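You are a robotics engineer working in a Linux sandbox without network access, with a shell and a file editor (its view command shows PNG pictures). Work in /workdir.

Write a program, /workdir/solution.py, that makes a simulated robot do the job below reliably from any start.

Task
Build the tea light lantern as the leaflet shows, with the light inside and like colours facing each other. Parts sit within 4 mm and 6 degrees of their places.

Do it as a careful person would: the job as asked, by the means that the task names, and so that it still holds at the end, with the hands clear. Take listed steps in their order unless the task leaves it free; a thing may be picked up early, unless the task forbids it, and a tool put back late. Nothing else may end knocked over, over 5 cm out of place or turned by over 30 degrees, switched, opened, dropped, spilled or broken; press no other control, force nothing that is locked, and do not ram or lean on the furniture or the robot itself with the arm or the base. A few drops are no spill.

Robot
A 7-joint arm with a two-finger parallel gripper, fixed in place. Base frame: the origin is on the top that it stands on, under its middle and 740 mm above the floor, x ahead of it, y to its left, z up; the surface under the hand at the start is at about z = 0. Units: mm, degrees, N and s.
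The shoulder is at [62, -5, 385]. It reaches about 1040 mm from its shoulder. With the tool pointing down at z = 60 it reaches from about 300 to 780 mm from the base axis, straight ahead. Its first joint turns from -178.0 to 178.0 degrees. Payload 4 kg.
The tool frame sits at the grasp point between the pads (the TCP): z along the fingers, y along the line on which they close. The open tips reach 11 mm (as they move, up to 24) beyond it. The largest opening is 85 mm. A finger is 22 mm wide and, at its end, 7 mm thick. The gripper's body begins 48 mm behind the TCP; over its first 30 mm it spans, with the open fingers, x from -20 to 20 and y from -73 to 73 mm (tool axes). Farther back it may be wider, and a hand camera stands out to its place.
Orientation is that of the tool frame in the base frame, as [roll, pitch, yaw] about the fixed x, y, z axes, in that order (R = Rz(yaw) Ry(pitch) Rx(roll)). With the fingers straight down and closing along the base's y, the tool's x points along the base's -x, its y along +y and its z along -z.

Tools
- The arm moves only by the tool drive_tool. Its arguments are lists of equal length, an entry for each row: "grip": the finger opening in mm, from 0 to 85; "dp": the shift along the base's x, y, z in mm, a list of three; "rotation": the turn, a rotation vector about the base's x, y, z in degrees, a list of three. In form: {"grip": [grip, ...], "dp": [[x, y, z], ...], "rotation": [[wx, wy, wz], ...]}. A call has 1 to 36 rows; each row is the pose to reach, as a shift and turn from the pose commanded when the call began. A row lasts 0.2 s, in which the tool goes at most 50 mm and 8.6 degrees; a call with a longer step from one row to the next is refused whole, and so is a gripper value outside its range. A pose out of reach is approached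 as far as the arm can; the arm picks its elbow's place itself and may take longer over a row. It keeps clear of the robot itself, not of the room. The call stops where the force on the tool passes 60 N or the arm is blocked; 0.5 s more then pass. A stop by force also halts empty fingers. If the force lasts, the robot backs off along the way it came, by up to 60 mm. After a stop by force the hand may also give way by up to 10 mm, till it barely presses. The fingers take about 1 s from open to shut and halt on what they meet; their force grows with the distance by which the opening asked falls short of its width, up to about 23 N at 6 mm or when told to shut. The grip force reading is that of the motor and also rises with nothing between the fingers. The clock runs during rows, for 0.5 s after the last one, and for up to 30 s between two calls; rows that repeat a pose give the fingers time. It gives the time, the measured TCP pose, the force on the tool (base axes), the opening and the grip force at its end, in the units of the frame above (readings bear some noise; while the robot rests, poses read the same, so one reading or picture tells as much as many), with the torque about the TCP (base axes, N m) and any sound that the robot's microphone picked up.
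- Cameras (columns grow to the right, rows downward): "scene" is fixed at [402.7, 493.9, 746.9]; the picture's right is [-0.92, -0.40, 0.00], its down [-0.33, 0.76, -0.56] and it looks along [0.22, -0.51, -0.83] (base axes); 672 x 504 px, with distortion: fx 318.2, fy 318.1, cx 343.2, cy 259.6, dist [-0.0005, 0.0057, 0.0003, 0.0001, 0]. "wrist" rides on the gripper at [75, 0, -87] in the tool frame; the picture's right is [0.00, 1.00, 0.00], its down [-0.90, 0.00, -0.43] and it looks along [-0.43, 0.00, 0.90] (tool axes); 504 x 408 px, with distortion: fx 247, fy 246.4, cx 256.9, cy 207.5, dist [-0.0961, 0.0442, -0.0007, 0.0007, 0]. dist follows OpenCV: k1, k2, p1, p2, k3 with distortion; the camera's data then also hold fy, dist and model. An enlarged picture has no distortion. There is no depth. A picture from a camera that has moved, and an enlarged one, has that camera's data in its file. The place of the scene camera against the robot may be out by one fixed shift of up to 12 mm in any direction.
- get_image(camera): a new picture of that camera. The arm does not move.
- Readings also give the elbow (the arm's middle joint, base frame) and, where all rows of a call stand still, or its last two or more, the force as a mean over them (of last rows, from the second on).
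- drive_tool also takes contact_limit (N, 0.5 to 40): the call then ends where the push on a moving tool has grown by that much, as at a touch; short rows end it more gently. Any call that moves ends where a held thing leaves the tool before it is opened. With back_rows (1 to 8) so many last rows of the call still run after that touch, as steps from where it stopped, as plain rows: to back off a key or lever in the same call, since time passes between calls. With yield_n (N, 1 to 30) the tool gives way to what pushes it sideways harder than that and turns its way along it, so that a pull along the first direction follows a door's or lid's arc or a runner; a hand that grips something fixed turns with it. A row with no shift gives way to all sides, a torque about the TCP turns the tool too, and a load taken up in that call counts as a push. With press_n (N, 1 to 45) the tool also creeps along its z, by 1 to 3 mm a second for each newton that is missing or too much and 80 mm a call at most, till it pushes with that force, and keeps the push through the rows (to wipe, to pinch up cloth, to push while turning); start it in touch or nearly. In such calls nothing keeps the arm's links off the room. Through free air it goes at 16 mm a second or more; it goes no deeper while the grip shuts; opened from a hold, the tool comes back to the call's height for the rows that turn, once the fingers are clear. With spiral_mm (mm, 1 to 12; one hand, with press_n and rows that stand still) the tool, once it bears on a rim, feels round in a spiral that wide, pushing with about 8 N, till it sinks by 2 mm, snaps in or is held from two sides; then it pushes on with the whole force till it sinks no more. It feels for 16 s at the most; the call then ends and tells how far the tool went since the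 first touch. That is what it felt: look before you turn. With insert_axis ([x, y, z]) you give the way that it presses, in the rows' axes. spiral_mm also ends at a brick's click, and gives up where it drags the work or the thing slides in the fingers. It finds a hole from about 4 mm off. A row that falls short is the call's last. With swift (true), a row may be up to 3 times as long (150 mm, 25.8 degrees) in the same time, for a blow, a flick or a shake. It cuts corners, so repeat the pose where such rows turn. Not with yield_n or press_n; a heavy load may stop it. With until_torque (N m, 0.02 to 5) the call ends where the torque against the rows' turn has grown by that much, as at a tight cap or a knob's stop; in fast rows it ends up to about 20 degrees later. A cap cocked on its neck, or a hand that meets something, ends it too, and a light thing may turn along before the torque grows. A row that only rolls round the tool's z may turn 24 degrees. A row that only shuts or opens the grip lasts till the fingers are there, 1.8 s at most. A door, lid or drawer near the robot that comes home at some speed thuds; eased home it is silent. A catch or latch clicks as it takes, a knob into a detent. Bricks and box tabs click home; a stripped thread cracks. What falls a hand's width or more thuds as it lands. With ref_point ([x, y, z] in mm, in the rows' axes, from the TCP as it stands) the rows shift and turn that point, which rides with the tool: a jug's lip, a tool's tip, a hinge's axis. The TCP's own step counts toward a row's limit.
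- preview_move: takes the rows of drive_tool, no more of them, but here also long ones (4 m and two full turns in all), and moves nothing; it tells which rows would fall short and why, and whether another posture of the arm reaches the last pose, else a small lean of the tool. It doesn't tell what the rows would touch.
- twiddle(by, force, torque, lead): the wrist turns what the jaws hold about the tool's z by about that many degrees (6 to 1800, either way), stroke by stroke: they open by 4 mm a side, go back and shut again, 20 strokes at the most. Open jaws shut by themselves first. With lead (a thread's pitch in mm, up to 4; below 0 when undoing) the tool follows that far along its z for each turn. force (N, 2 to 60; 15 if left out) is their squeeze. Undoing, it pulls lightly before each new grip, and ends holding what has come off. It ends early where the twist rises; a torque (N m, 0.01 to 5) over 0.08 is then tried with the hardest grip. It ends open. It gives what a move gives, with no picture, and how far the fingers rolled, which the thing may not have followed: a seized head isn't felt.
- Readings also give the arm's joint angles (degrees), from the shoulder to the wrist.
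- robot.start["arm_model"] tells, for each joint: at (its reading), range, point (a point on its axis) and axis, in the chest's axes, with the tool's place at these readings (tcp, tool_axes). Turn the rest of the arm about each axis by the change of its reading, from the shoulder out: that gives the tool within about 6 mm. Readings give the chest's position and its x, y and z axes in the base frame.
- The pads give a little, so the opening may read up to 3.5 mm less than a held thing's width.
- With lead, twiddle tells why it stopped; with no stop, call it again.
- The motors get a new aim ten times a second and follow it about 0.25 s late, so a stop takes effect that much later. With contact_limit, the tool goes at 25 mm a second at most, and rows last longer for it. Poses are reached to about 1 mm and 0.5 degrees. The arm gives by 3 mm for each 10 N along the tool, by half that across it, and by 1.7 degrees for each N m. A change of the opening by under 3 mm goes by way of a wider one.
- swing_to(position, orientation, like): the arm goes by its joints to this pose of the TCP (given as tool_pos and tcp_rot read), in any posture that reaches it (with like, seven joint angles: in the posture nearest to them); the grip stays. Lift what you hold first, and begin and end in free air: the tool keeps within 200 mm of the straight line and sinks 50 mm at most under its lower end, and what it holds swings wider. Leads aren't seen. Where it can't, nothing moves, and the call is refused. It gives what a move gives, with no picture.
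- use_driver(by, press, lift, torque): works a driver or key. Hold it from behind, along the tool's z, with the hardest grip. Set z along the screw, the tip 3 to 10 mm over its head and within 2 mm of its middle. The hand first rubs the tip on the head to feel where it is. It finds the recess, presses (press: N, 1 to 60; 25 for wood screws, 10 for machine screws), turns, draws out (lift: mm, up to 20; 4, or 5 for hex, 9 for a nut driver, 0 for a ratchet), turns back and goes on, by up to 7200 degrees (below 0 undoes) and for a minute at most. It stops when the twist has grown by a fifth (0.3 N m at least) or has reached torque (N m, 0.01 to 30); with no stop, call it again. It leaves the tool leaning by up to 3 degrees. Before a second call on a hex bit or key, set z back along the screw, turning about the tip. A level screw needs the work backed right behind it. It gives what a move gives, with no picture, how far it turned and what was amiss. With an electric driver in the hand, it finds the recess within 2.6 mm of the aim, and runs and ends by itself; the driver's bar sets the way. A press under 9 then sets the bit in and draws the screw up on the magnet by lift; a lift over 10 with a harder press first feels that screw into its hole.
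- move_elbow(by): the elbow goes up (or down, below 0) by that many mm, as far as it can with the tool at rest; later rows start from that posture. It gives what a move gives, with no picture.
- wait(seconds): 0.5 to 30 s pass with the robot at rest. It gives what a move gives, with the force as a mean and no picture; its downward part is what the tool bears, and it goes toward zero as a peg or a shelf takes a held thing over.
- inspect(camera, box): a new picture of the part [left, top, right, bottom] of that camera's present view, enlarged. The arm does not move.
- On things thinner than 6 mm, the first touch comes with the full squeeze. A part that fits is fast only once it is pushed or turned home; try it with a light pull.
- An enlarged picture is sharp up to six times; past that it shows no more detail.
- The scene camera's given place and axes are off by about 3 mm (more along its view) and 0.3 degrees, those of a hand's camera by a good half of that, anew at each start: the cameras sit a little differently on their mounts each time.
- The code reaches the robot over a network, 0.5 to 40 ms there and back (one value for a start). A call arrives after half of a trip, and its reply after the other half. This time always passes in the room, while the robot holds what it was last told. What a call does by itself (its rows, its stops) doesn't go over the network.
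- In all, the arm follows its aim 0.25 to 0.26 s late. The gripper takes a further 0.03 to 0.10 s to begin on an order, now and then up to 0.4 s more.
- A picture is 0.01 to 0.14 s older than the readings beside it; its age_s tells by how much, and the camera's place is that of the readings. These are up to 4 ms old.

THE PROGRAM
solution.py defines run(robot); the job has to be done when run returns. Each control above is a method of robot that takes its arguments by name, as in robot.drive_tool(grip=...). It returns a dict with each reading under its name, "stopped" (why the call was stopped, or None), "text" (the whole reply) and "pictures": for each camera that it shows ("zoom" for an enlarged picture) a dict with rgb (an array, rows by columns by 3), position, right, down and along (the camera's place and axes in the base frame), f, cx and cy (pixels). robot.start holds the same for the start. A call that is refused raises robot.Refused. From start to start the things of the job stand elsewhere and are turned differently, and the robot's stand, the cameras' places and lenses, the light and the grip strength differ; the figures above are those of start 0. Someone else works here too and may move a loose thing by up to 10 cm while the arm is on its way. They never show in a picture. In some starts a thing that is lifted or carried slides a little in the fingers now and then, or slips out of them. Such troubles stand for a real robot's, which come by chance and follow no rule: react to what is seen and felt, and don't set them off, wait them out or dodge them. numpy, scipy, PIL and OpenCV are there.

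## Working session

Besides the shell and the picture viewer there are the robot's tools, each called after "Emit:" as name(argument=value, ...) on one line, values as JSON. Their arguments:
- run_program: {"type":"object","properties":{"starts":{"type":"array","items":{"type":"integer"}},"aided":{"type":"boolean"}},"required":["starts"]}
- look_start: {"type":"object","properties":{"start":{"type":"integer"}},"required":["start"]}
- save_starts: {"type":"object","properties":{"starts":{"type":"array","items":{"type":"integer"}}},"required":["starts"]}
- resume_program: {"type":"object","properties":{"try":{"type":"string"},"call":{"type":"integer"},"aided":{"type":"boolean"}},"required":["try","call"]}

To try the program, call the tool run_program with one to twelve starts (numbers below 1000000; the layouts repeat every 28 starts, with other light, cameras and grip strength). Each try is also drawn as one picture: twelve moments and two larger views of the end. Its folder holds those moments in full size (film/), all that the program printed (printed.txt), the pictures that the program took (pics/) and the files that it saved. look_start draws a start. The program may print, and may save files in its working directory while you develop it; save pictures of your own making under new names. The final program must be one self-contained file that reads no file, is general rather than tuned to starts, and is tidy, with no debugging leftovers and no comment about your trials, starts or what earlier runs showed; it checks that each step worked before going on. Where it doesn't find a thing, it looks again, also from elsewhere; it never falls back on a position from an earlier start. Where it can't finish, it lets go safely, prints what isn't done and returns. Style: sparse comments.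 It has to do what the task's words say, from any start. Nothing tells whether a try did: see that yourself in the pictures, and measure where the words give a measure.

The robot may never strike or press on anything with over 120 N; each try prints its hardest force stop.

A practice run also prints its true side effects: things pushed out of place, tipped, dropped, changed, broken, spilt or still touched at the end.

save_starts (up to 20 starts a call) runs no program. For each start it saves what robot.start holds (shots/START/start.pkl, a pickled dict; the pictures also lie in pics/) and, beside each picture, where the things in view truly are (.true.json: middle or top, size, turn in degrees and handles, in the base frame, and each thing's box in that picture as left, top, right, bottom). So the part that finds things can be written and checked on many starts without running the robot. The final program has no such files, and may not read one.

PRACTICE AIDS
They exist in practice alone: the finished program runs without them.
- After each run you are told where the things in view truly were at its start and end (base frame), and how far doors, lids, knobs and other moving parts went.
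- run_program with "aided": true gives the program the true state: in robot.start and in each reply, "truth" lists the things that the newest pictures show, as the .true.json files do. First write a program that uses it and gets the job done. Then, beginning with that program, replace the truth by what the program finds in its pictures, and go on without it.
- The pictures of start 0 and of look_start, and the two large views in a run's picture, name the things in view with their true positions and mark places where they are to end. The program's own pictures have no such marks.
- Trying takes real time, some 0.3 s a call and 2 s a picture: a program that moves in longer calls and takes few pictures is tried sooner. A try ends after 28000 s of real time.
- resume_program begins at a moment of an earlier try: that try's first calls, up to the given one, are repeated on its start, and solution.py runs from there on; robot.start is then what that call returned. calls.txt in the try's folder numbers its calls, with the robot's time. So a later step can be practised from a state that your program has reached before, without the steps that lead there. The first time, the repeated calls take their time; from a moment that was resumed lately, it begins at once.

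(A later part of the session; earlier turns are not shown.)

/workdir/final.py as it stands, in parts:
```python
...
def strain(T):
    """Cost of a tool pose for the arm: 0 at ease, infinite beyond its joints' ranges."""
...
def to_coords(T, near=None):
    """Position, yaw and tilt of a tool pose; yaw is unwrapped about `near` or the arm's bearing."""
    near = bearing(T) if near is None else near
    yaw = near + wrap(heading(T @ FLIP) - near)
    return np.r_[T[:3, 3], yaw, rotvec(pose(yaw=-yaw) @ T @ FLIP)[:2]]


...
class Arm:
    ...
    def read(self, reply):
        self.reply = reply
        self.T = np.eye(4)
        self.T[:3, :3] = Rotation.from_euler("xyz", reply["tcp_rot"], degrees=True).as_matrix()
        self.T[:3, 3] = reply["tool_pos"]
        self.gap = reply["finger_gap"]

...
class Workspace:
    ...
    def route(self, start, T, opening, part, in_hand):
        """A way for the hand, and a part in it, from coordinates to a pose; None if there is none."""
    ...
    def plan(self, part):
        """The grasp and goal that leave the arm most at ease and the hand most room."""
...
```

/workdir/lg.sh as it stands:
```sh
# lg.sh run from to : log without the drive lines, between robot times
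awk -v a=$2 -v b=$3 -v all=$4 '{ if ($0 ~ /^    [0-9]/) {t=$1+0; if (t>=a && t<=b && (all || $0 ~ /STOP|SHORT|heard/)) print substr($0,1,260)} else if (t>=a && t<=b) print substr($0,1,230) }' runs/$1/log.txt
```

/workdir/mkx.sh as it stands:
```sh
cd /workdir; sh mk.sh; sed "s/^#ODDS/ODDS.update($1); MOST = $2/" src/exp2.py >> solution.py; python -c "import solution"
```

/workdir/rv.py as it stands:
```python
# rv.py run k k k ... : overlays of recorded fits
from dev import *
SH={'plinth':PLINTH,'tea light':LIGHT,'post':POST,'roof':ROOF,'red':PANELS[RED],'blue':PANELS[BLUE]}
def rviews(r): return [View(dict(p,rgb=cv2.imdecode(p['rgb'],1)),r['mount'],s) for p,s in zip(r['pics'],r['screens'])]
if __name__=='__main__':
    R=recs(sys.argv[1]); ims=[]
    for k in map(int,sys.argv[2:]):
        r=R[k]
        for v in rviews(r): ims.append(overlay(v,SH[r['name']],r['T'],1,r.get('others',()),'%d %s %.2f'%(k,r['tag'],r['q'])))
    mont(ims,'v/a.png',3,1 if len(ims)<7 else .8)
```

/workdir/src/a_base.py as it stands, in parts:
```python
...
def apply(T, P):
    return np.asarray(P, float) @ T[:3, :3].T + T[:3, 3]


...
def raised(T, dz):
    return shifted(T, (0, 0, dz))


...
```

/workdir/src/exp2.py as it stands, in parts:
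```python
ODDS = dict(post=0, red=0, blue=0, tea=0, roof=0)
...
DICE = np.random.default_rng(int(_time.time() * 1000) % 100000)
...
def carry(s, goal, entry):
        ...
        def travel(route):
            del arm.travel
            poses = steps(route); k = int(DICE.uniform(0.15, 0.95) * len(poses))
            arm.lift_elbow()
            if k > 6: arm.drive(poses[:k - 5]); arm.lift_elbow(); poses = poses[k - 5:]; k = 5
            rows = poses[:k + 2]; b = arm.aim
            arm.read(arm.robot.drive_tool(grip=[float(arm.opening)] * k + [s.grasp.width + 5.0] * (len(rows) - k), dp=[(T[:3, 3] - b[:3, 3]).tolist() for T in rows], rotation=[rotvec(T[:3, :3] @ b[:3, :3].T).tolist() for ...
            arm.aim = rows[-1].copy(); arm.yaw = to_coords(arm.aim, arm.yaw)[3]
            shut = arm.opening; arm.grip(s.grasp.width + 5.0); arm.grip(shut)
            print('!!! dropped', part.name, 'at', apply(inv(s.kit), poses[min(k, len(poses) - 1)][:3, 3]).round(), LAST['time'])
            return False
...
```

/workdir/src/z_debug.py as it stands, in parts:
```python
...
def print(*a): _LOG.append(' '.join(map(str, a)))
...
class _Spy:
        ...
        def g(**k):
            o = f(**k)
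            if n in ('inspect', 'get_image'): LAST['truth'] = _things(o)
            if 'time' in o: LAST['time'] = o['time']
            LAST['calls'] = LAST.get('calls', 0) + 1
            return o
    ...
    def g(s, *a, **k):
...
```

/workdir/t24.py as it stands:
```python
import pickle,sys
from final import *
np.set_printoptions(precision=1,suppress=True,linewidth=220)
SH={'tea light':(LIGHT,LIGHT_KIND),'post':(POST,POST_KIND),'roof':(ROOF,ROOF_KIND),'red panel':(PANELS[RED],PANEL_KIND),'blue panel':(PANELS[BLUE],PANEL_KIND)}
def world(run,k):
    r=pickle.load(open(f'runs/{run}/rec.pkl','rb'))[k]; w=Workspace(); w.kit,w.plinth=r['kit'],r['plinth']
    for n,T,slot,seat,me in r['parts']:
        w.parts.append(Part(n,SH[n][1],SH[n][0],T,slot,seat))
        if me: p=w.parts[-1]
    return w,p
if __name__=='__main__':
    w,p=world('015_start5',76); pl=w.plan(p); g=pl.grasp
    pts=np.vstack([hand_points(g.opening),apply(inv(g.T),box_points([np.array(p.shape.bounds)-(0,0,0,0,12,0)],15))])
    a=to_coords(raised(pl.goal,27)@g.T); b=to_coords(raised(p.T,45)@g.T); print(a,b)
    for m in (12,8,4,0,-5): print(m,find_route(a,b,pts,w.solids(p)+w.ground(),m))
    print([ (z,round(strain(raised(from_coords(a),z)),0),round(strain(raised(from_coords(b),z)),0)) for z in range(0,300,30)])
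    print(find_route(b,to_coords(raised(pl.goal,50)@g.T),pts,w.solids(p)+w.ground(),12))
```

Emit:
resume_program(try="018_start15", call=304, aided=true)

```text
start 15: the program ran to its end; ended at 602 s after 47 calls; force stops 0; side effects: none; picture: runs/019_start15/film.png
truly, at the start (base frame, mm): battery tea light middle [500.0, 56.0, 27.0], turned 136.0 degrees; grooved lantern post middle [575.0, 215.0, 70.0], turned 0.0 degrees; grooved lantern post middle [628.0, 215.0, 70.0], turned 0.0 degrees; grooved lantern post middle [681.0, 215.0, 70.0], turned 0.0 degrees; grooved lantern post middle [734.0, 215.0, 70.0], turned 0.0 degrees; red window panel middle [325.0, 220.0, 58.0], turned -90.0 degrees; blue window panel middle [275.0, 220.0, 58.0], turned -90.0 degrees; red window panel middle [225.0, 220.0, 58.0], turned -90.0 degrees; blue window panel middle [175.0, 220.0, 58.0], turned -90.0 degrees; stepped lantern roof middle [220.0, 77.0, 33.0], turned 93.0 degrees; lantern leaflet middle [459.0, -113.0, 133.0], turned 179.0 degrees; marble lantern plinth middle [450.0, 185.0, 23.0], turned -180.0 degrees; black project board middle [450.0, 160.0, 15.0], turned -180.0 degrees
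truly, at the end (base frame, mm): battery tea light middle [450.0, 184.0, 51.0], turned 134.0 degrees; grooved lantern post middle [408.0, 227.0, 74.0], turned -90.0 degrees; grooved lantern post middle [491.0, 142.0, 74.0], turned 90.0 degrees; grooved lantern post middle [459.0, 283.0, 25.0], turned 106.0 degrees; grooved lantern post middle [543.0, 180.0, 29.0], turned 0.0 degrees; red window panel middle [325.0, 220.0, 58.0], turned -90.0 degrees; blue window panel middle [275.0, 220.0, 58.0], turned -90.0 degrees; red window panel middle [451.0, 227.0, 82.0], turned 179.0 degrees; blue window panel middle [175.0, 220.0, 58.0], turned -90.0 degrees; stepped lantern roof middle [220.0, 77.0, 33.0], turned 93.0 degrees; marble lantern plinth middle [450.0, 185.0, 23.0], turned 180.0 degrees; black project board middle [450.0, 160.0, 15.0], turned -180.0 degrees; lantern leaflet middle [459.0, -113.0, 133.0], turned 179.0 degrees
The lantern is built. FALSE:
```

```bash
cd /workdir; sed 's/ el \[[^]]*\]//' runs/019_start15/log.txt | cut -c1-200 | head -70
```

```text
# search red panel 518.5 call 1
    519.7 travel [393.45 154.27 226.2 ] err [-0.05 -0.47 -1.1 ] F [0.0, 0.6, -0.3] g 85.1  [ 20  23  -7 116   4  41 -98]  
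    523.2 travel [415.03 219.75 226.2 ] err [0.97 0.75 0.7 ] F [0.1, 0.5, 0.1] g 85.1  [  9  32 -33 106  23  48 -22]  
    526.5 travel [378.29 225.07 226.2 ] err [1.21 0.63 2.  ] F [-0.4, 0.4, 0.1] g 85.1  [  9  30 -36 112  24  46  27]  
    529.8 travel [346.8  229.64 226.2 ] err [-0.9  -0.54  0.8 ] F [0.1, -0.3, -0.3] g 85.1  [ 14  27 -33 116  21  44  72]  
  @0 529.8 red skin72 q 0.00 [376.77 196.07  83.7 ] K [-74.  11.  83.] yaw 0.0 tilt 0.0 moved [0. 0. 0.] ERR [ 51.77 -23.93  25.7 ] -90.0 0
    537.5 travel [328.36 273.   320.  ] err [-0.86  0.8   5.2 ] F [-0.3, -0.1, 0.2] g 85.1  [ 28  17 -22 104   7  60  86]  
    540.9 travel [397.29 271.61 320.  ] err [ 0.51 -0.01 -1.2 ] F [-0.7, -0.6, -0.8] g 85.1  [40 22  1 96  0 62  1]  
    544.4 travel [383.95 203.97 320.  ] err [0.15 0.63 0.6 ] F [0.6, -0.2, 0.4] g 85.1  [ 49  16  22 106  -7  60 -86]  
  @1 544.4 red skin200 q 0.40 [222.96 218.44  54.29] K [-228.   33.   54.] yaw 89.7 tilt 1.4 moved [-139.29  -24.95    4.79] ERR [-1.04 -1.56 -3.71] -90.0 2
    554.9 travel [253.81 185.67 246.29] err [2.59 1.23 1.71] F [-0.4, -0.8, 0.6] g 85.1  [ 56  10  15 131  -3  40 -86]  
    558.4 travel [249.87 254.51 246.29] err [ 0.33 -0.01  1.21] F [0.2, 0.1, -0.4] g 85.1  [ 50  15  -4 123   2  42  -2]  
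    561.9 travel [182.77 238.67 246.29] err [0.73 0.43 0.01] F [-0.4, 0.8, -0.5] g 85.1  [ 37  12 -29 130   9  39  80]  
  @2 561.9 red skin72 q 0.30 [224.71 218.27  58.08] K [-226.   33.   58.] yaw -89.8 tilt 3.0 moved [  1.75  -0.16 -45.71] ERR [ 0.71 -1.73  0.08] -90.0 2
  @3 561.9 red variant q 0.95 [224.2  219.4   56.79] K [-226.   34.   57.] yaw -90.1 tilt 1.6 moved [-0.51  1.13 -1.3 ] ERR [ 0.2  -0.6  -1.21] -90.0 2
# fit red panel 561.9 call 23
# PLAN 90 std [ 0.  0. 79.] lean 5>5 goal [ 0. 42. 82.] [-0.  0.  1.] entry 100
    570.2 travel [220.98 219.44 171.24] err [1.82 2.56 2.66] F [-0.3, -0.1, -0.2] g 26.0  [ 55  24  -4 133  12  27  20]  
  @5 570.2 red see<approach q 0.99 [224.12 218.66  57.34] K [-227.   34.   57.] yaw -90.1 tilt 1.5 moved [-0.07 -0.74  0.55] ERR [ 0.12 -1.34 -0.66] -90.0 2
# descend red panel 570.2 call 25
    572.6 follow [220.28 216.13 134.17] err [2.22 1.07 1.03] F [0.5, 0.4, 0.2] g 26.0 5 [ 57  30  -1 135  15  19  18]  
    573.5 follow [220.04 217.04 135.13] err [1.86 0.56 1.07] F [0.5, -0.5, 0.2] g 26.0 5 [ 57  30  -1 136  14  18  18]  
    574.5 follow [220.17 217.68 135.51] err [ 0.93 -0.58  0.59] F [-0.1, -0.6, 0.4] g 26.0 5 [ 56  30  -2 135  14  19  18]  
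    575.4 follow [220.77 218.64 135.93] err [ 0.73 -0.14  1.57] F [0.8, -0.4, 0.0] g 26.0 5 [ 57  30  -1 136  15  18  18]  
    576.3 follow [221.14 218.76 135.52] err [0.96 0.44 1.78] F [0.7, 0.1, -0.9] g 26.0 5 [ 57  30  -1 135  14  20  18]  
    577.2 follow [221.14 218.46 135.23] err [1.16 0.54 1.07] F [0.1, 0.5, -0.5] g 26.0 5 [ 57  30  -1 135  15  18  18]  
    580.0 follow [222.33 218.46  88.24] err [0.67 0.54 0.36] F [-0.5, -0.1, -0.2] g 26.0 5 [ 60  39   3 136  16   8  16]  
  @6 580.0 red see<descend q 0.99 [224.15 219.27  57.94] K [-226.   34.   58.] yaw -90.3 tilt 1.5 moved [0.02 0.61 0.6 ] ERR [ 0.15 -0.73 -0.06] -90.0 2
# take red panel 580.0 call 33
    581.7 grip [222.33 218.46  88.24] err [0.77 0.64 0.56] F [0.0, 0.13, -0.33] g 5.2  [ 60  39   3 137  16   8  16]  
    584.2 follow [222.33 218.46 133.24] err [ 1.07 -0.16  0.06] F [0.3, 0.2, 0.1] g 5.2 15 [ 56  31  -1 136  15  18  18]  
  @7 584.2 red gauge<take q 0.99 [224.83 218.9  102.78] K [-226.   34.  103.] yaw -90.2 tilt 1.5 moved [0.57 0.43 0.34] ERR [ 0.83 -0.1   0.78] -90.0 2
# carry 584.2 call 36
    588.6 travel [450.6  226.73 240.34] err [-0.4   0.57  0.76] F [-0.3, -0.4, 0.0] g 5.2  [ 38  33  15  95 -12  58 -19]  
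  @8 588.6 red gauge<carry q 0.99 [451.81 226.55 210.21] K [  1.  42. 210.] yaw 179.6 tilt 0.3 moved [ 1.01 -0.06 -0.34] ERR [ 0.81 -0.45  0.21] 180.0 0
# lower 588.6 call 38
    590.5 follow [449.89 226.14 215.93] err [0.11 0.26 0.17] F [0.1, -0.1, 0.4] g 5.2 5 [ 37  35  14  97 -13  54 -18]  
    592.8 follow [449.89 226.14 203.93] err [-0.29  0.26 -0.13] F [0.9, 0.1, 0.5] g 5.2 4 [ 37  36  14  98 -13  52 -18]  
    597.3 follow [449.89 226.14 110.82] err [0.01 1.26 2.38] F [-0.9, -0.8, 4.8] g 5.2 7 [ 36  45  12 101 -17  40 -14]  
  @9 597.3 red gauge<lower q 0.96 [451.88 226.81  82.65] K [ 1. 42. 82.] yaw 179.2 tilt 0.3 moved [0.49 0.07 0.34] ERR [ 0.88 -0.19  0.65] 179.0 0
    599.1 grip [449.89 226.14 110.82] err [0.01 1.26 2.38] F [0.18, 0.27, 0.35] g 20.7  [ 36  45  12 101 -17  40 -14]  
    600.4 follow [449.88 225.88 190.82] err [-1.28  0.92 -1.32] F [0.2, 0.7, 0.3] g 20.7  [ 38  37  14  99 -14  50 -17]  
# seated red panel 600.4 call 44
  @10 600.4 plinth see_plinth<seated q 0.92 [450.38 183.88  23.3 ] K [-0. -1. 23.] yaw -0.6 tilt 0.0 moved [-0.21 -0.22  0.01] ERR [ 0.38 -1.12  0.3 ] 180.0 0
  @11 600.4 red see<seated q 1.00 [450.92 226.41  81.86] K [ 0. 42. 82.] yaw 179.3 tilt 0.4 moved [0.06 0.53 0.06] ERR [-0.08 -0.59 -0.14] 179.0 0
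The lantern is built.
# leave 600.4 call 46
    602.3 follow [449.88 225.88 281.32] err [-0.48  0.02 -0.72] F [0.0, -0.2, 0.1] g 20.7  [ 38  29  15  93 -11  64 -20]  
```

View /workdir/runs/019_start15/film.png

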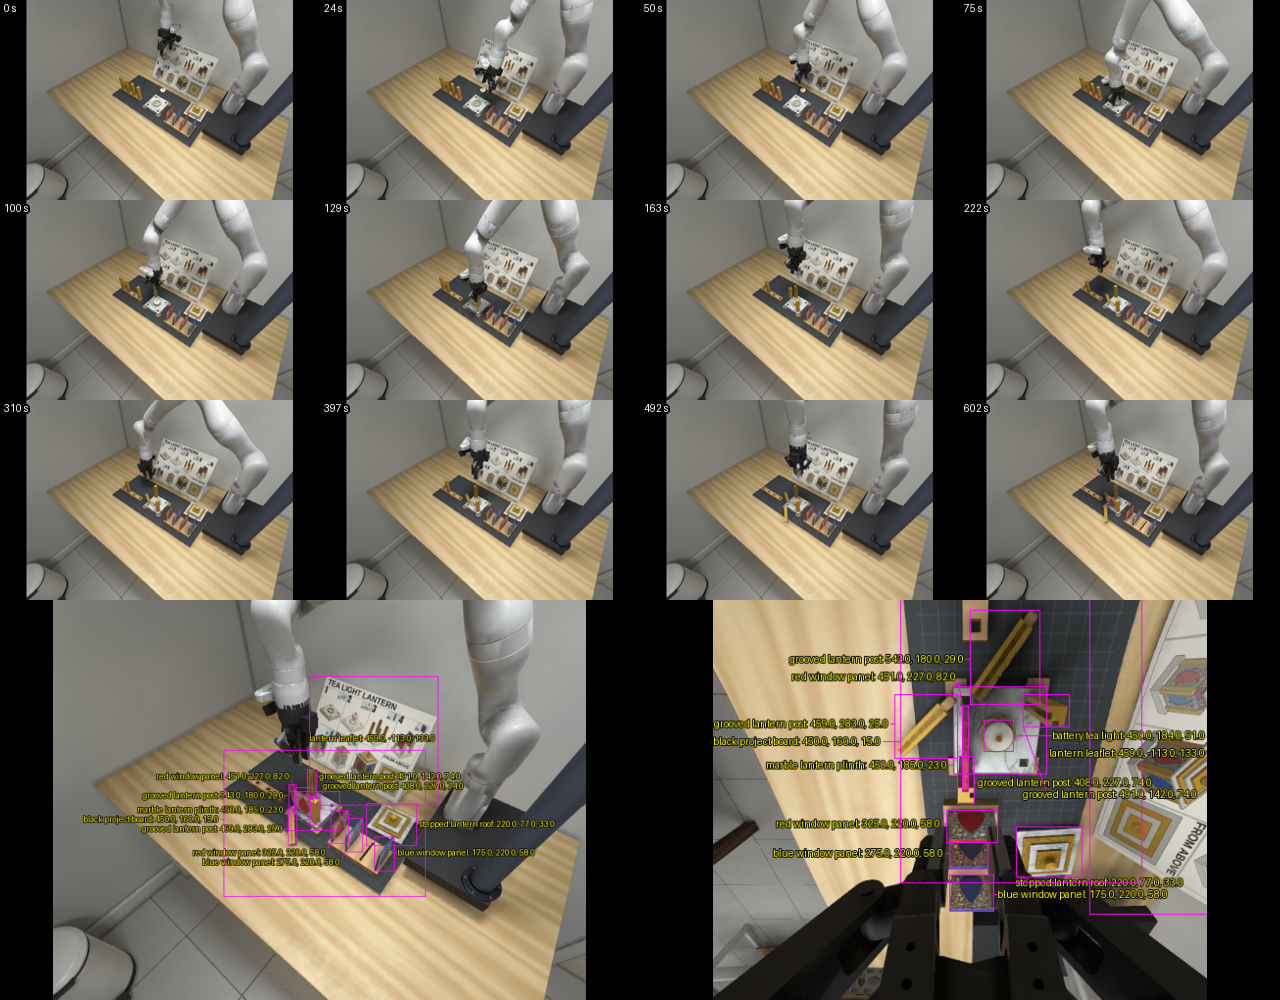

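```bash
cd /workdir; rm mkr.py; python - <<'E'
p='src/exp2.py'; s=open(p).read()
s=s.replace("""k = int(DICE.uniform(0.15, 0.95) * len(poses))
""","""k = int(DICE.uniform(0.15, 0.95) * len(poses))
            if ODDS.get('zone'):
                k = DICE.choice([i for i, T in enumerate(poses) if i > 0 and -140 < apply(inv(s.kit), T[:3, 3])[0] < -50] or [k])
""")
open(p,'w').write(s)
E
sh mkx.sh "red=1,blue=0.7,zone=1" 4
```

```text
1582 solution.py
```

Emit:
run_program(starts=[15,8,23,2,21], aided=true)

```text
start 15: the simulator could not run this start; take another

start 8: the simulator could not run this start; take another

start 23: the simulator could not run this start; take another

start 2: the simulator could not run this start; take another

start 21: the simulator could not run this start; take another
```

```bash
cd /workdir; ls runs | tail -8; ls runs/020* 2>/dev/null | head; df -h /workdir /tmp | cat; du -sh runs; free -m; ps aux --sort=-%cpu | head -5 | cut -c1-150
```

```text
018_start8
018_start9
019_start15
020_start15
020_start2
020_start21
020_start23
020_start8
runs/020_start15:
pics
printed.txt
solution.py

runs/020_start2:
pics
printed.txt
solution.py

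Filesystem      Size  Used Avail Use% Mounted on
/dev/vda        252G  5.1G   77G   7% /
/dev/vda        252G  5.1G   77G   7% /
3.7G	runs
               total        used        free      shared  buff/cache   available
Mem:            3987         335        3551          13         330        3651
Swap:              0           0           0
USER       PID %CPU %MEM    VSZ   RSS TTY      STAT START   TIME COMMAND
root         1  0.3  0.3  63616 12756 ?        S<Ll 16:43   1:07 /process_api --firecracker-init --addr 0.0.0.0:2024 --max-ws-buffer-size 32768 --bloc
root      5482  0.1  0.0      0     0 ?        I    22:00   0:00 [kdamond.0]
root        41  0.1  0.0      0     0 ?        SN   16:43   0:19 [khugepaged]
```

```bash
cd /workdir; for s in 15 2 8; do echo "-- $s"; tail -5 runs/020_start$s/printed.txt | cut -c1-300; ls runs/020_start$s/pics | wc -l; done; rm -rf runs/00[2-9]_*/pics runs/01[0-6]_*/pics; du -sh runs
```

```text
-- 15
28
-- 2
30
-- 8
6
2.6G	runs
```

Emit:
run_program(starts=[43,36], aided=true)

```text
start 43: the program ran to its end; ended at 767 s after 330 calls; force stops 0; side effects: none; picture: runs/021_start43/film.png
truly, at the start (base frame, mm): battery tea light middle [500.0, 56.0, 27.0], turned 136.0 degrees; grooved lantern post middle [575.0, 215.0, 70.0], turned 0.0 degrees; grooved lantern post middle [628.0, 215.0, 70.0], turned 0.0 degrees; grooved lantern post middle [681.0, 215.0, 70.0], turned 0.0 degrees; grooved lantern post middle [734.0, 215.0, 70.0], turned 0.0 degrees; red window panel middle [325.0, 220.0, 58.0], turned -90.0 degrees; blue window panel middle [275.0, 220.0, 58.0], turned -90.0 degrees; red window panel middle [225.0, 220.0, 58.0], turned -90.0 degrees; blue window panel middle [175.0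, 220.0, 58.0], turned -90.0 degrees; stepped lantern roof middle [220.0, 77.0, 33.0], turned 93.0 degrees; lantern leaflet middle [459.0, -113.0, 133.0], turned 179.0 degrees; marble lantern plinth middle [450.0, 185.0, 23.0], turned -180.0 degrees; black project board middle [450.0, 160.0, 15.0], turned -180.0 degrees
truly, at the end (base frame, mm): battery tea light middle [471.0, 191.0, 51.0], turned 134.0 degrees; grooved lantern post middle [431.0, 234.0, 74.0], turned -91.0 degrees; grooved lantern post middle [513.0, 148.0, 74.0], turned 89.0 degrees; grooved lantern post middle [515.0, 232.0, 74.0], turned 179.0 degrees; grooved lantern post middle [429.0, 150.0, 74.0], turned -1.0 degrees; red window panel middle [346.0, 229.0, 58.0], turned -91.0 degrees; blue window panel middle [299.0, 230.0, 58.0], turned -91.0 degrees; red window panel middle [321.0, 147.0, 17.0], turned 90.0 degrees; blue window panel middle [198.0, 232.0, 58.0], turned -91.0 degrees; stepped lantern roof middle [226.0, 83.0, 33.0], turned 111.0 degrees; black project board middle [472.0, 167.0, 15.0], turned 179.0 degrees; marble lantern plinth middle [472.0, 191.0, 23.0], turned 179.0 degrees; lantern leaflet middle [459.0, -113.0, 133.0], turned 179.0 degrees
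!!! dropped red panel at [-112.   38.  253.] 230.5 Stopped: the fingers did not get round the red panel. Not in place: red panel, blue panel, red panel, blue panel, roof. FALSE: go carry/red panel put_back/ seated/ go carry/red panel go go descend/ descend/ descend/

start 36: the program ran to its end; ended at 833 s after 380 calls; force stops 0; side effects: none; picture: runs/021_start36/film.png
truly, at the start (base frame, mm): battery tea light middle [31.0, -418.0, 27.0], turned -25.0 degrees; grooved lantern post middle [215.0, -575.0, 70.0], turned -90.0 degrees; grooved lantern post middle [215.0, -628.0, 70.0], turned -90.0 degrees; grooved lantern post middle [215.0, -681.0, 70.0], turned -90.0 degrees; grooved lantern post middle [215.0, -734.0, 70.0], turned -90.0 degrees; red window panel middle [220.0, -325.0, 58.0], turned -180.0 degrees; blue window panel middle [220.0, -275.0, 58.0], turned -180.0 degrees; red window panel middle [220.0, -225.0, 58.0], turned -180.0 degrees; blue window panel middle [220.0, -175.0, 58.0], turned -180.0 degrees; stepped lantern roof middle [87.0, -230.0, 33.0], turned -33.0 degrees; marble lantern plinth middle [185.0, -450.0, 23.0], turned 90.0 degrees; black project board middle [160.0, -450.0, 15.0], turned 90.0 degrees
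truly, at the end (base frame, mm): battery tea light middle [184.0, -450.0, 51.0], turned -25.0 degrees; grooved lantern post middle [226.0, -408.0, 74.0], turned 180.0 degrees; grooved lantern post middle [227.0, -492.0, 74.0], turned 90.0 degrees; grooved lantern post middle [143.0, -409.0, 74.0], turned -90.0 degrees; grooved lantern post middle [143.0, -493.0, 74.0], turned 0.0 degrees; red window panel middle [222.0, -341.0, 31.0], turned 176.0 degrees; blue window panel middle [220.0, -275.0, 58.0], turned 180.0 degrees; red window panel middle [226.0, -450.0, 82.0], turned -89.0 degrees; blue window panel middle [220.0, -175.0, 58.0], turned 180.0 degrees; stepped lantern roof middle [87.0, -230.0, 33.0], turned -33.0 degrees; marble lantern plinth middle [185.0, -450.0, 23.0], turned 90.0 degrees; black project board middle [160.0, -450.0, 15.0], turned 90.0 degrees; lantern leaflet middle [-111.0, -434.0, 133.0], turned 91.0 degrees
!!! dropped red panel at [-132.   37.  255.] 242.9 !!! dropped red panel at [-122.   35.  223.] 390.3 Stopped: the fingers did not get round the red panel. Not in place: red panel, blue panel, blue panel, roof. FALSE: go carry/red panel put_back/ seated/ go carry/red panel put_back/ seated/ descend/ descend/ descend/ descend/ descend/ descend/ descend/ descend/
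```

```bash
cd /workdir; sh lg.sh 021_start43 230 420 1 | grep -v skin | sed 's/ el \[[^]]*\]//; s/moved \[[^]]*\]//; s/stopped in //' | grep -vE 'travel.*\]  $' | cut -c1-190 | head -60
```

```text
    230.5 grip [355.92 224.25 253.13] err [-0.22  0.45 -0.83] F [-0.12, -0.04, -0.03] g 0.0  [ 29  23 -11 109   5  52  -5]  
!!! dropped red panel at [-112.   38.  253.] 230.5
# FALSE go
# FALSE carry/red panel
# put_back 230.5 call 169
    231.8 grip [355.92 224.25 253.13] err [-0.22  0.45 -0.83] F [-0.01, 0.08, -0.17] g 21.0  [ 29  23 -11 109   5  52  -5]  
    233.2 follow [355.9  224.28 333.13] err [-1.5  -0.98  0.77] F [-0.6, -0.7, 0.6] g 21.0  [ 28  16 -12 102   3  66  -3]  
# FALSE put_back/
# seated red panel 233.2 call 171
# search red panel 233.2 call 171
    238.7 grip [323.6 255.7 262. ] err [-1.1 -0.  -1.6] F [0.08, -0.26, -0.19] g 85.3  [ 20  22 -32 113  15  49  77]  
  @49 259.8 red variant q 0.84 [316.61  95.51  20.81] K [-133.  -90.   21.] yaw 115.6 tilt 98.6  ERR [-0.39  0.51  0.81] 111.0 99
# FALSE seated/
# PLAN 284 w74s [ 0. 13. 58.] lean 4>10 goal [240. -90.  11.] [-0.6 -0.8  0. ] entry 0
  @51 293.2 red see<approach q 0.85 [316.34  95.17  20.95] K [-133.  -91.   21.] yaw 115.4 tilt 99.8  ERR [-0.66  0.17  0.95] 111.0 99
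# descend red panel 293.2 call 186
    295.6 follow [327.98  95.99  83.49] err [ 0.22 -0.59 -0.99] F [0.7, 0.0, 0.8] g 85.3 5 [  18   40    3  138  -69    6 -105]  
    298.3 follow [326.9   98.81  36.59] err [-1.1  -0.21  0.61] F [-1.4, -0.4, 0.0] g 85.3 5 [   0   53  -22  137  -63  -15 -110]  
  @52 298.3 red see<descend q 0.84 [316.15  95.38  21.23] K [-133.  -90.   21.] yaw 114.7 tilt 100.0  ERR [-0.85  0.38  1.23] 111.0 99
    299.6 follow [327.72  99.01  32.21] err [-1.92  0.09 -0.01] F [0.9, 0.2, 0.5] g 85.3 5 [   0   54  -23  137  -62  -17 -111]  
    300.5 follow [328.22  98.85  32.58] err [-1.52 -0.55 -0.08] F [-0.2, 0.4, 0.0] g 85.3 5 [   1   53  -21  136  -64  -15 -110]  
    302.9 follow [328.06  99.28  25.37] err [-0.46  0.42 -0.37] F [-0.4, -0.3, -0.4] g 85.3 3 [   0   55  -22  136  -63  -17 -111]  
    303.8 follow [328.15  99.05  29.28] err [0.25 0.65 0.22] F [-0.6, 0.4, -0.2] g 85.3  [   1   54  -21  136  -64  -15 -110]  
# take red panel 303.8 call 193
    305.7 grip [328.15  99.05  29.28] err [0.95 0.45 0.62] F [-0.32, 0.17, 1.73] g 73.7  [   1   54  -22  136  -64  -16 -110]  
    307.4 follow [328.15  99.05  32.28] err [ 0.05 -0.15 -0.38] F [-0.3, -0.2, -0.5] g 73.7  [   1   53  -21  136  -64  -16 -110]  
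    309.9 follow [328.15  99.05  77.28] err [-1.15 -0.65 -0.18] F [0.2, 0.2, 0.2] g 73.7 15 [  20   41    4  137  -74    5 -102]  
  @53 309.9 red gauge<take q 0.84 [314.44  94.86  68.36] K [-135.  -91.   68.] yaw 115.1 tilt 98.4  ERR [-0.56  0.86  1.36] 111.0 97
# carry 309.9 call 197
# FALSE go
# FALSE carry/red panel
# put_back 309.9 call 197
# carry 309.9 call 197
  @54 309.9 red gauge<carry q 0.84 [314.42  94.75  68.07] K [-135.  -91.   68.] yaw 115.4 tilt 98.3  ERR [-0.58  0.75  1.07] 111.0 98
# lower 309.9 call 198
    313.2 follow [330.05  99.97  51.05] err [-0.15 -0.37 -0.35] F [0.1, -0.7, -0.7] g 73.7 5 [  16   47   -2  135  -76    0 -100]  
    314.2 follow [329.46  99.76  51.2 ] err [ 0.14 -0.26 -0.7 ] F [0.8, 0.7, -0.1] g 73.7 5 [  16   47   -2  135  -77    0 -100]  
    315.1 follow [329.05  99.61  51.48] err [ 0.15 -1.41 -0.98] F [0.0, 0.2, 0.6] g 73.7 5 [  15   47   -3  135  -76    0 -100]  
    316.1 follow [328.89 100.24  51.75] err [-0.29 -1.24 -1.25] F [-0.3, 0.3, -0.2] g 73.7 5 [  15   47   -4  135  -76   -1 -100]  
    317.0 follow [329.08 100.38  52.02] err [ 0.62 -0.58 -1.72] F [0.9, -1.1, -0.3] g 73.7 5 [  16   47   -3  135  -77    0 -100]  
    317.9 follow [328.61 100.05  52.41] err [ 0.09 -0.55 -0.81] F [0.4, 0.5, -0.1] g 73.7 5 [  16   46   -2  135  -77    1 -100]  
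    320.3 follow [328.61 100.05  40.41] err [ 0.59 -0.75 -0.31] F [0.2, 0.9, -0.6] g 73.7 4 [  10   50  -11  135  -74   -7 -102]  
    321.6 follow [328.61 100.05  28.27] err [-0.11 -0.35  1.63] F [-0.6, -0.3, 4.4] g 73.7 7 [   6   53  -17  135  -69  -13 -106]  
  @55 321.6 red gauge<lower q 0.82 [315.72  96.    21.31] K [-134.  -90.   21.] yaw 114.7 tilt 99.5  ERR [-0.28  1.    0.31] 111.0 99
    323.7 grip [328.61 100.05  28.27] err [-0.01 -0.25  1.63] F [-0.35, 0.17, 0.24] g 85.3  [   6   53  -17  135  -69  -13 -106]  
    325.4 follow [329.67  97.37 108.21] err [0.73 0.23 1.09] F [-0.7, 0.8, 0.7] g 85.3  [  38   37   28  136  -58   22 -118]  
# PLAN 271 w74s [ 0. 12. 20.] lean 10>0 goal [160. 190.   3.] [ 0.6 -0.8  0. ] entry 0
# FALSE go
# PLAN 271 w74s [ 0. 12. 20.] lean 10>0 goal [160. 190.   3.] [ 0.6 -0.8  0. ] entry 0
# FALSE go
# PLAN 296 w74s [ 0. 12. 20.] lean 10>0 goal [160. 190.   3.] [ 0.6 -0.8  0. ] entry 0
# shove red panel 325.4 call 209
    361.1 follow [381.09  65.14  81.26] err [-0.29  0.46 -0.46] F [1.3, 0.2, 0.5] g 0.0  [ -7  44 -13 125   0  16 -63]  
    365.0 follow [381.09  65.14  34.26] err [ 0.51 -1.34  0.14] F [-0.6, -0.1, 0.6] g 0.0 3 [ -6  52 -12 125   1   9 -62]  
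    370.4 follow [297.94  99.58  34.26] err [-0.14 -3.78 -0.76] F [0.7, -6.1, 0.2] g 0.0 10 [  2  53 -12 139  -4  -7 -66]  
    372.1 follow [302.56  97.67  94.26] err [-0.96  0.53  0.74] F [-0.4, 0.2, 0.0] g 0.0  [  0  40 -14 139  -5   5 -66]  
# search red panel 372.1 call 215
    376.0 grip [284.02  72.53 213.31] err [ 1.68 -1.43 -2.01] F [-0.13, -0.07, 0.09] g 85.3  [ 21  12   4 140  -1  28 -87]  
  @61 400.1 red variant q 0.91 [279.25 145.61  24.49] K [-170.  -40.   24.] yaw 84.2 tilt 103.8  ERR [-0.75  0.61  0.49] 88.0 103
# PLAN 603 w74s [ 0. 13. 12.] lean 24>10 goal [160. 190.   3.] [ 0.6 -0.8  0. ] entry 0
```

```bash
cd /workdir; sh lg.sh 021_start36 390 640 | grep -v skin | sed 's/ el \[[^]]*\]//; s/moved \[[^]]*\]//; s/stopped in //' | cut -c1-190 | head -40
```

```text
!!! dropped red panel at [-122.   35.  223.] 390.3
# FALSE go
# FALSE carry/red panel
# put_back 390.3 call 273
# FALSE put_back/
# seated red panel 393.0 call 275
# search red panel 393.0 call 275
  @82 418.4 red variant q 0.91 [ 220.15 -348.35   33.67] K [-102.   35.   34.] yaw 10.4 tilt 88.4  ERR [ 0.15 -0.35 -0.33] -169.0 89
# FALSE seated/
# PLAN 589 w74s [ 0. 13. 58.] lean 12>10 goal [150. -90.  11.] [-0.1  1.   0. ] entry 0
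# shove red panel 418.4 call 288
    458.5 follow [ 234.83 -352.18   54.8 ] err [-0.63 -1.52  2.7 ] F [-0.3, -0.4, -0.2] g 0.0 10 [-55  47   3 123  50   8  68] STOP row 15: the force on the tool changed by as much  
# search red panel 460.3 call 292
  @85 471.3 red variant q 0.87 [ 195.89 -338.54   31.14] K [-112.   11.   31.] yaw -179.7 tilt 106.3  ERR [-0.11  0.46 -0.86] -180.0 106
# PLAN 282 w74s [ -0. -15.  25.] lean 4>20 goal [150. -90.  11.] [-0.7 -0.7  0. ] entry 0
  @87 511.9 red see<approach q 0.94 [ 196.34 -338.55   32.05] K [-112.   12.   32.] yaw -179.4 tilt 106.5  ERR [0.34 0.45 0.05] -180.0 106
# descend red panel 511.9 call 304
  @88 519.1 red see<descend q 0.31 [ 196.36 -338.56   31.91] K [-112.   12.   32.] yaw -179.2 tilt 106.6  ERR [ 0.36  0.44 -0.09] -180.0 106
# FALSE descend/
# PLAN 282 w74s [ -0. -15.  25.] lean 4>20 goal [150. -90.  11.] [-0.7 -0.7  0. ] entry 0
  @90 545.8 red see<approach q 0.94 [ 196.25 -338.35   32.38] K [-112.   12.   32.] yaw -179.3 tilt 106.5  ERR [0.25 0.65 0.38] -180.0 106
# descend red panel 545.8 call 312
  @91 552.1 red see<descend q 0.33 [ 196.27 -338.33   32.58] K [-112.   12.   33.] yaw -179.3 tilt 106.0  ERR [0.27 0.67 0.58] -180.0 106
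# FALSE descend/
# PLAN 307 w74s [ -0. -15.  25.] lean 4>20 goal [150. -90.  11.] [-0.7 -0.7  0. ] entry 0
  @93 577.4 red see<approach q 0.94 [ 196.22 -338.64   32.52] K [-112.   11.   32.] yaw -179.3 tilt 106.5  ERR [0.22 0.36 0.52] -180.0 106
# descend red panel 577.4 call 319
  @94 583.7 red see<descend q 0.20 [ 196.38 -338.54   32.43] K [-112.   12.   32.] yaw -179.4 tilt 106.0  ERR [0.38 0.46 0.43] -180.0 106
# FALSE descend/
# PLAN 332 w74s [ -0. -15.  25.] lean 3>20 goal [150. -90.  11.] [-0.7 -0.7  0. ] entry 0
  @96 610.8 red see<approach q 0.94 [ 196.4  -338.29   32.2 ] K [-112.   12.   32.] yaw -179.3 tilt 106.5  ERR [0.4  0.71 0.2 ] -180.0 106
# descend red panel 610.8 call 326
  @97 618.1 red see<descend q 0.31 [ 196.21 -338.31   32.02] K [-112.   11.   32.] yaw -179.2 tilt 106.7  ERR [0.21 0.69 0.02] -180.0 106
# FALSE descend/
# PLAN 357 w74s [ -0. -15.  25.] lean 3>20 goal [150. -90.  11.] [-0.7 -0.7  0. ] entry 0
```

```bash
cd /workdir; python rv.py 021_start36 87 88 85; cat > t32.py <<'E'
from t24 import *
w,p=world('021_start43',50); pl=w.plan(p); g=pl.grasp; print(pl.cost)
a=raised(p.T,48)@g.T; b=raised(pl.goal,28)@g.T
print(to_coords(a),to_coords(b),[round(strain(raised(a,z)),0) for z in range(0,300,20)],[round(strain(raised(b,z)),0) for z in range(0,300,20)])
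for dz in (45,48,52):
    print(np.array(w.route(to_coords(raised(p.T,dz)@g.T),b,74,p,inv(g.T))))
E
python t32.py
```

```text
284.11720873572114
[ 326.9   98.6   80.6 -159.1   -4.     1.4] [684.4  88.3  51.9  53.6   0.   10. ] [np.float64(24.0), np.float64(20.0), np.float64(16.0), np.float64(16.0), inf, inf, inf, inf, inf, inf, inf, inf, inf, inf, inf] [np.float64(0.0), np.float64(0.0), np.float64(0.0), np.float64(0.0), np.float64(0.0), np.float64(0.0), np.float64(0.0), np.float64(0.0), np.float64(0.0), np.float64(0.0), np.float64(0.0), np.float64(0.0), np.float64(2.0), np.float64(10.0), np.float64(18.0)]
[[ 326.9   98.6   77.6 -159.1   -4.     1.4]
 [ 326.9   98.6  141.9 -159.1   -4.     1.4]
 [ 684.4   88.3  291.9   53.6    0.    10. ]
 [ 684.4   88.3   51.9   53.6    0.    10. ]]
[[ 326.9   98.6   80.6 -159.1   -4.     1.4]
 [ 326.9   98.6  141.9 -159.1   -4.     1.4]
 [ 684.4   88.3  291.9   53.6    0.    10. ]
 [ 684.4   88.3   51.9   53.6    0.    10. ]]
[[ 326.9   98.6   84.6 -159.1   -4.     1.4]
 [ 326.9   98.6  141.9 -159.1   -4.     1.4]
 [ 684.4   88.3  291.9   53.6    0.    10. ]
 [ 684.4   88.3   51.9   53.6    0.    10. ]]
```

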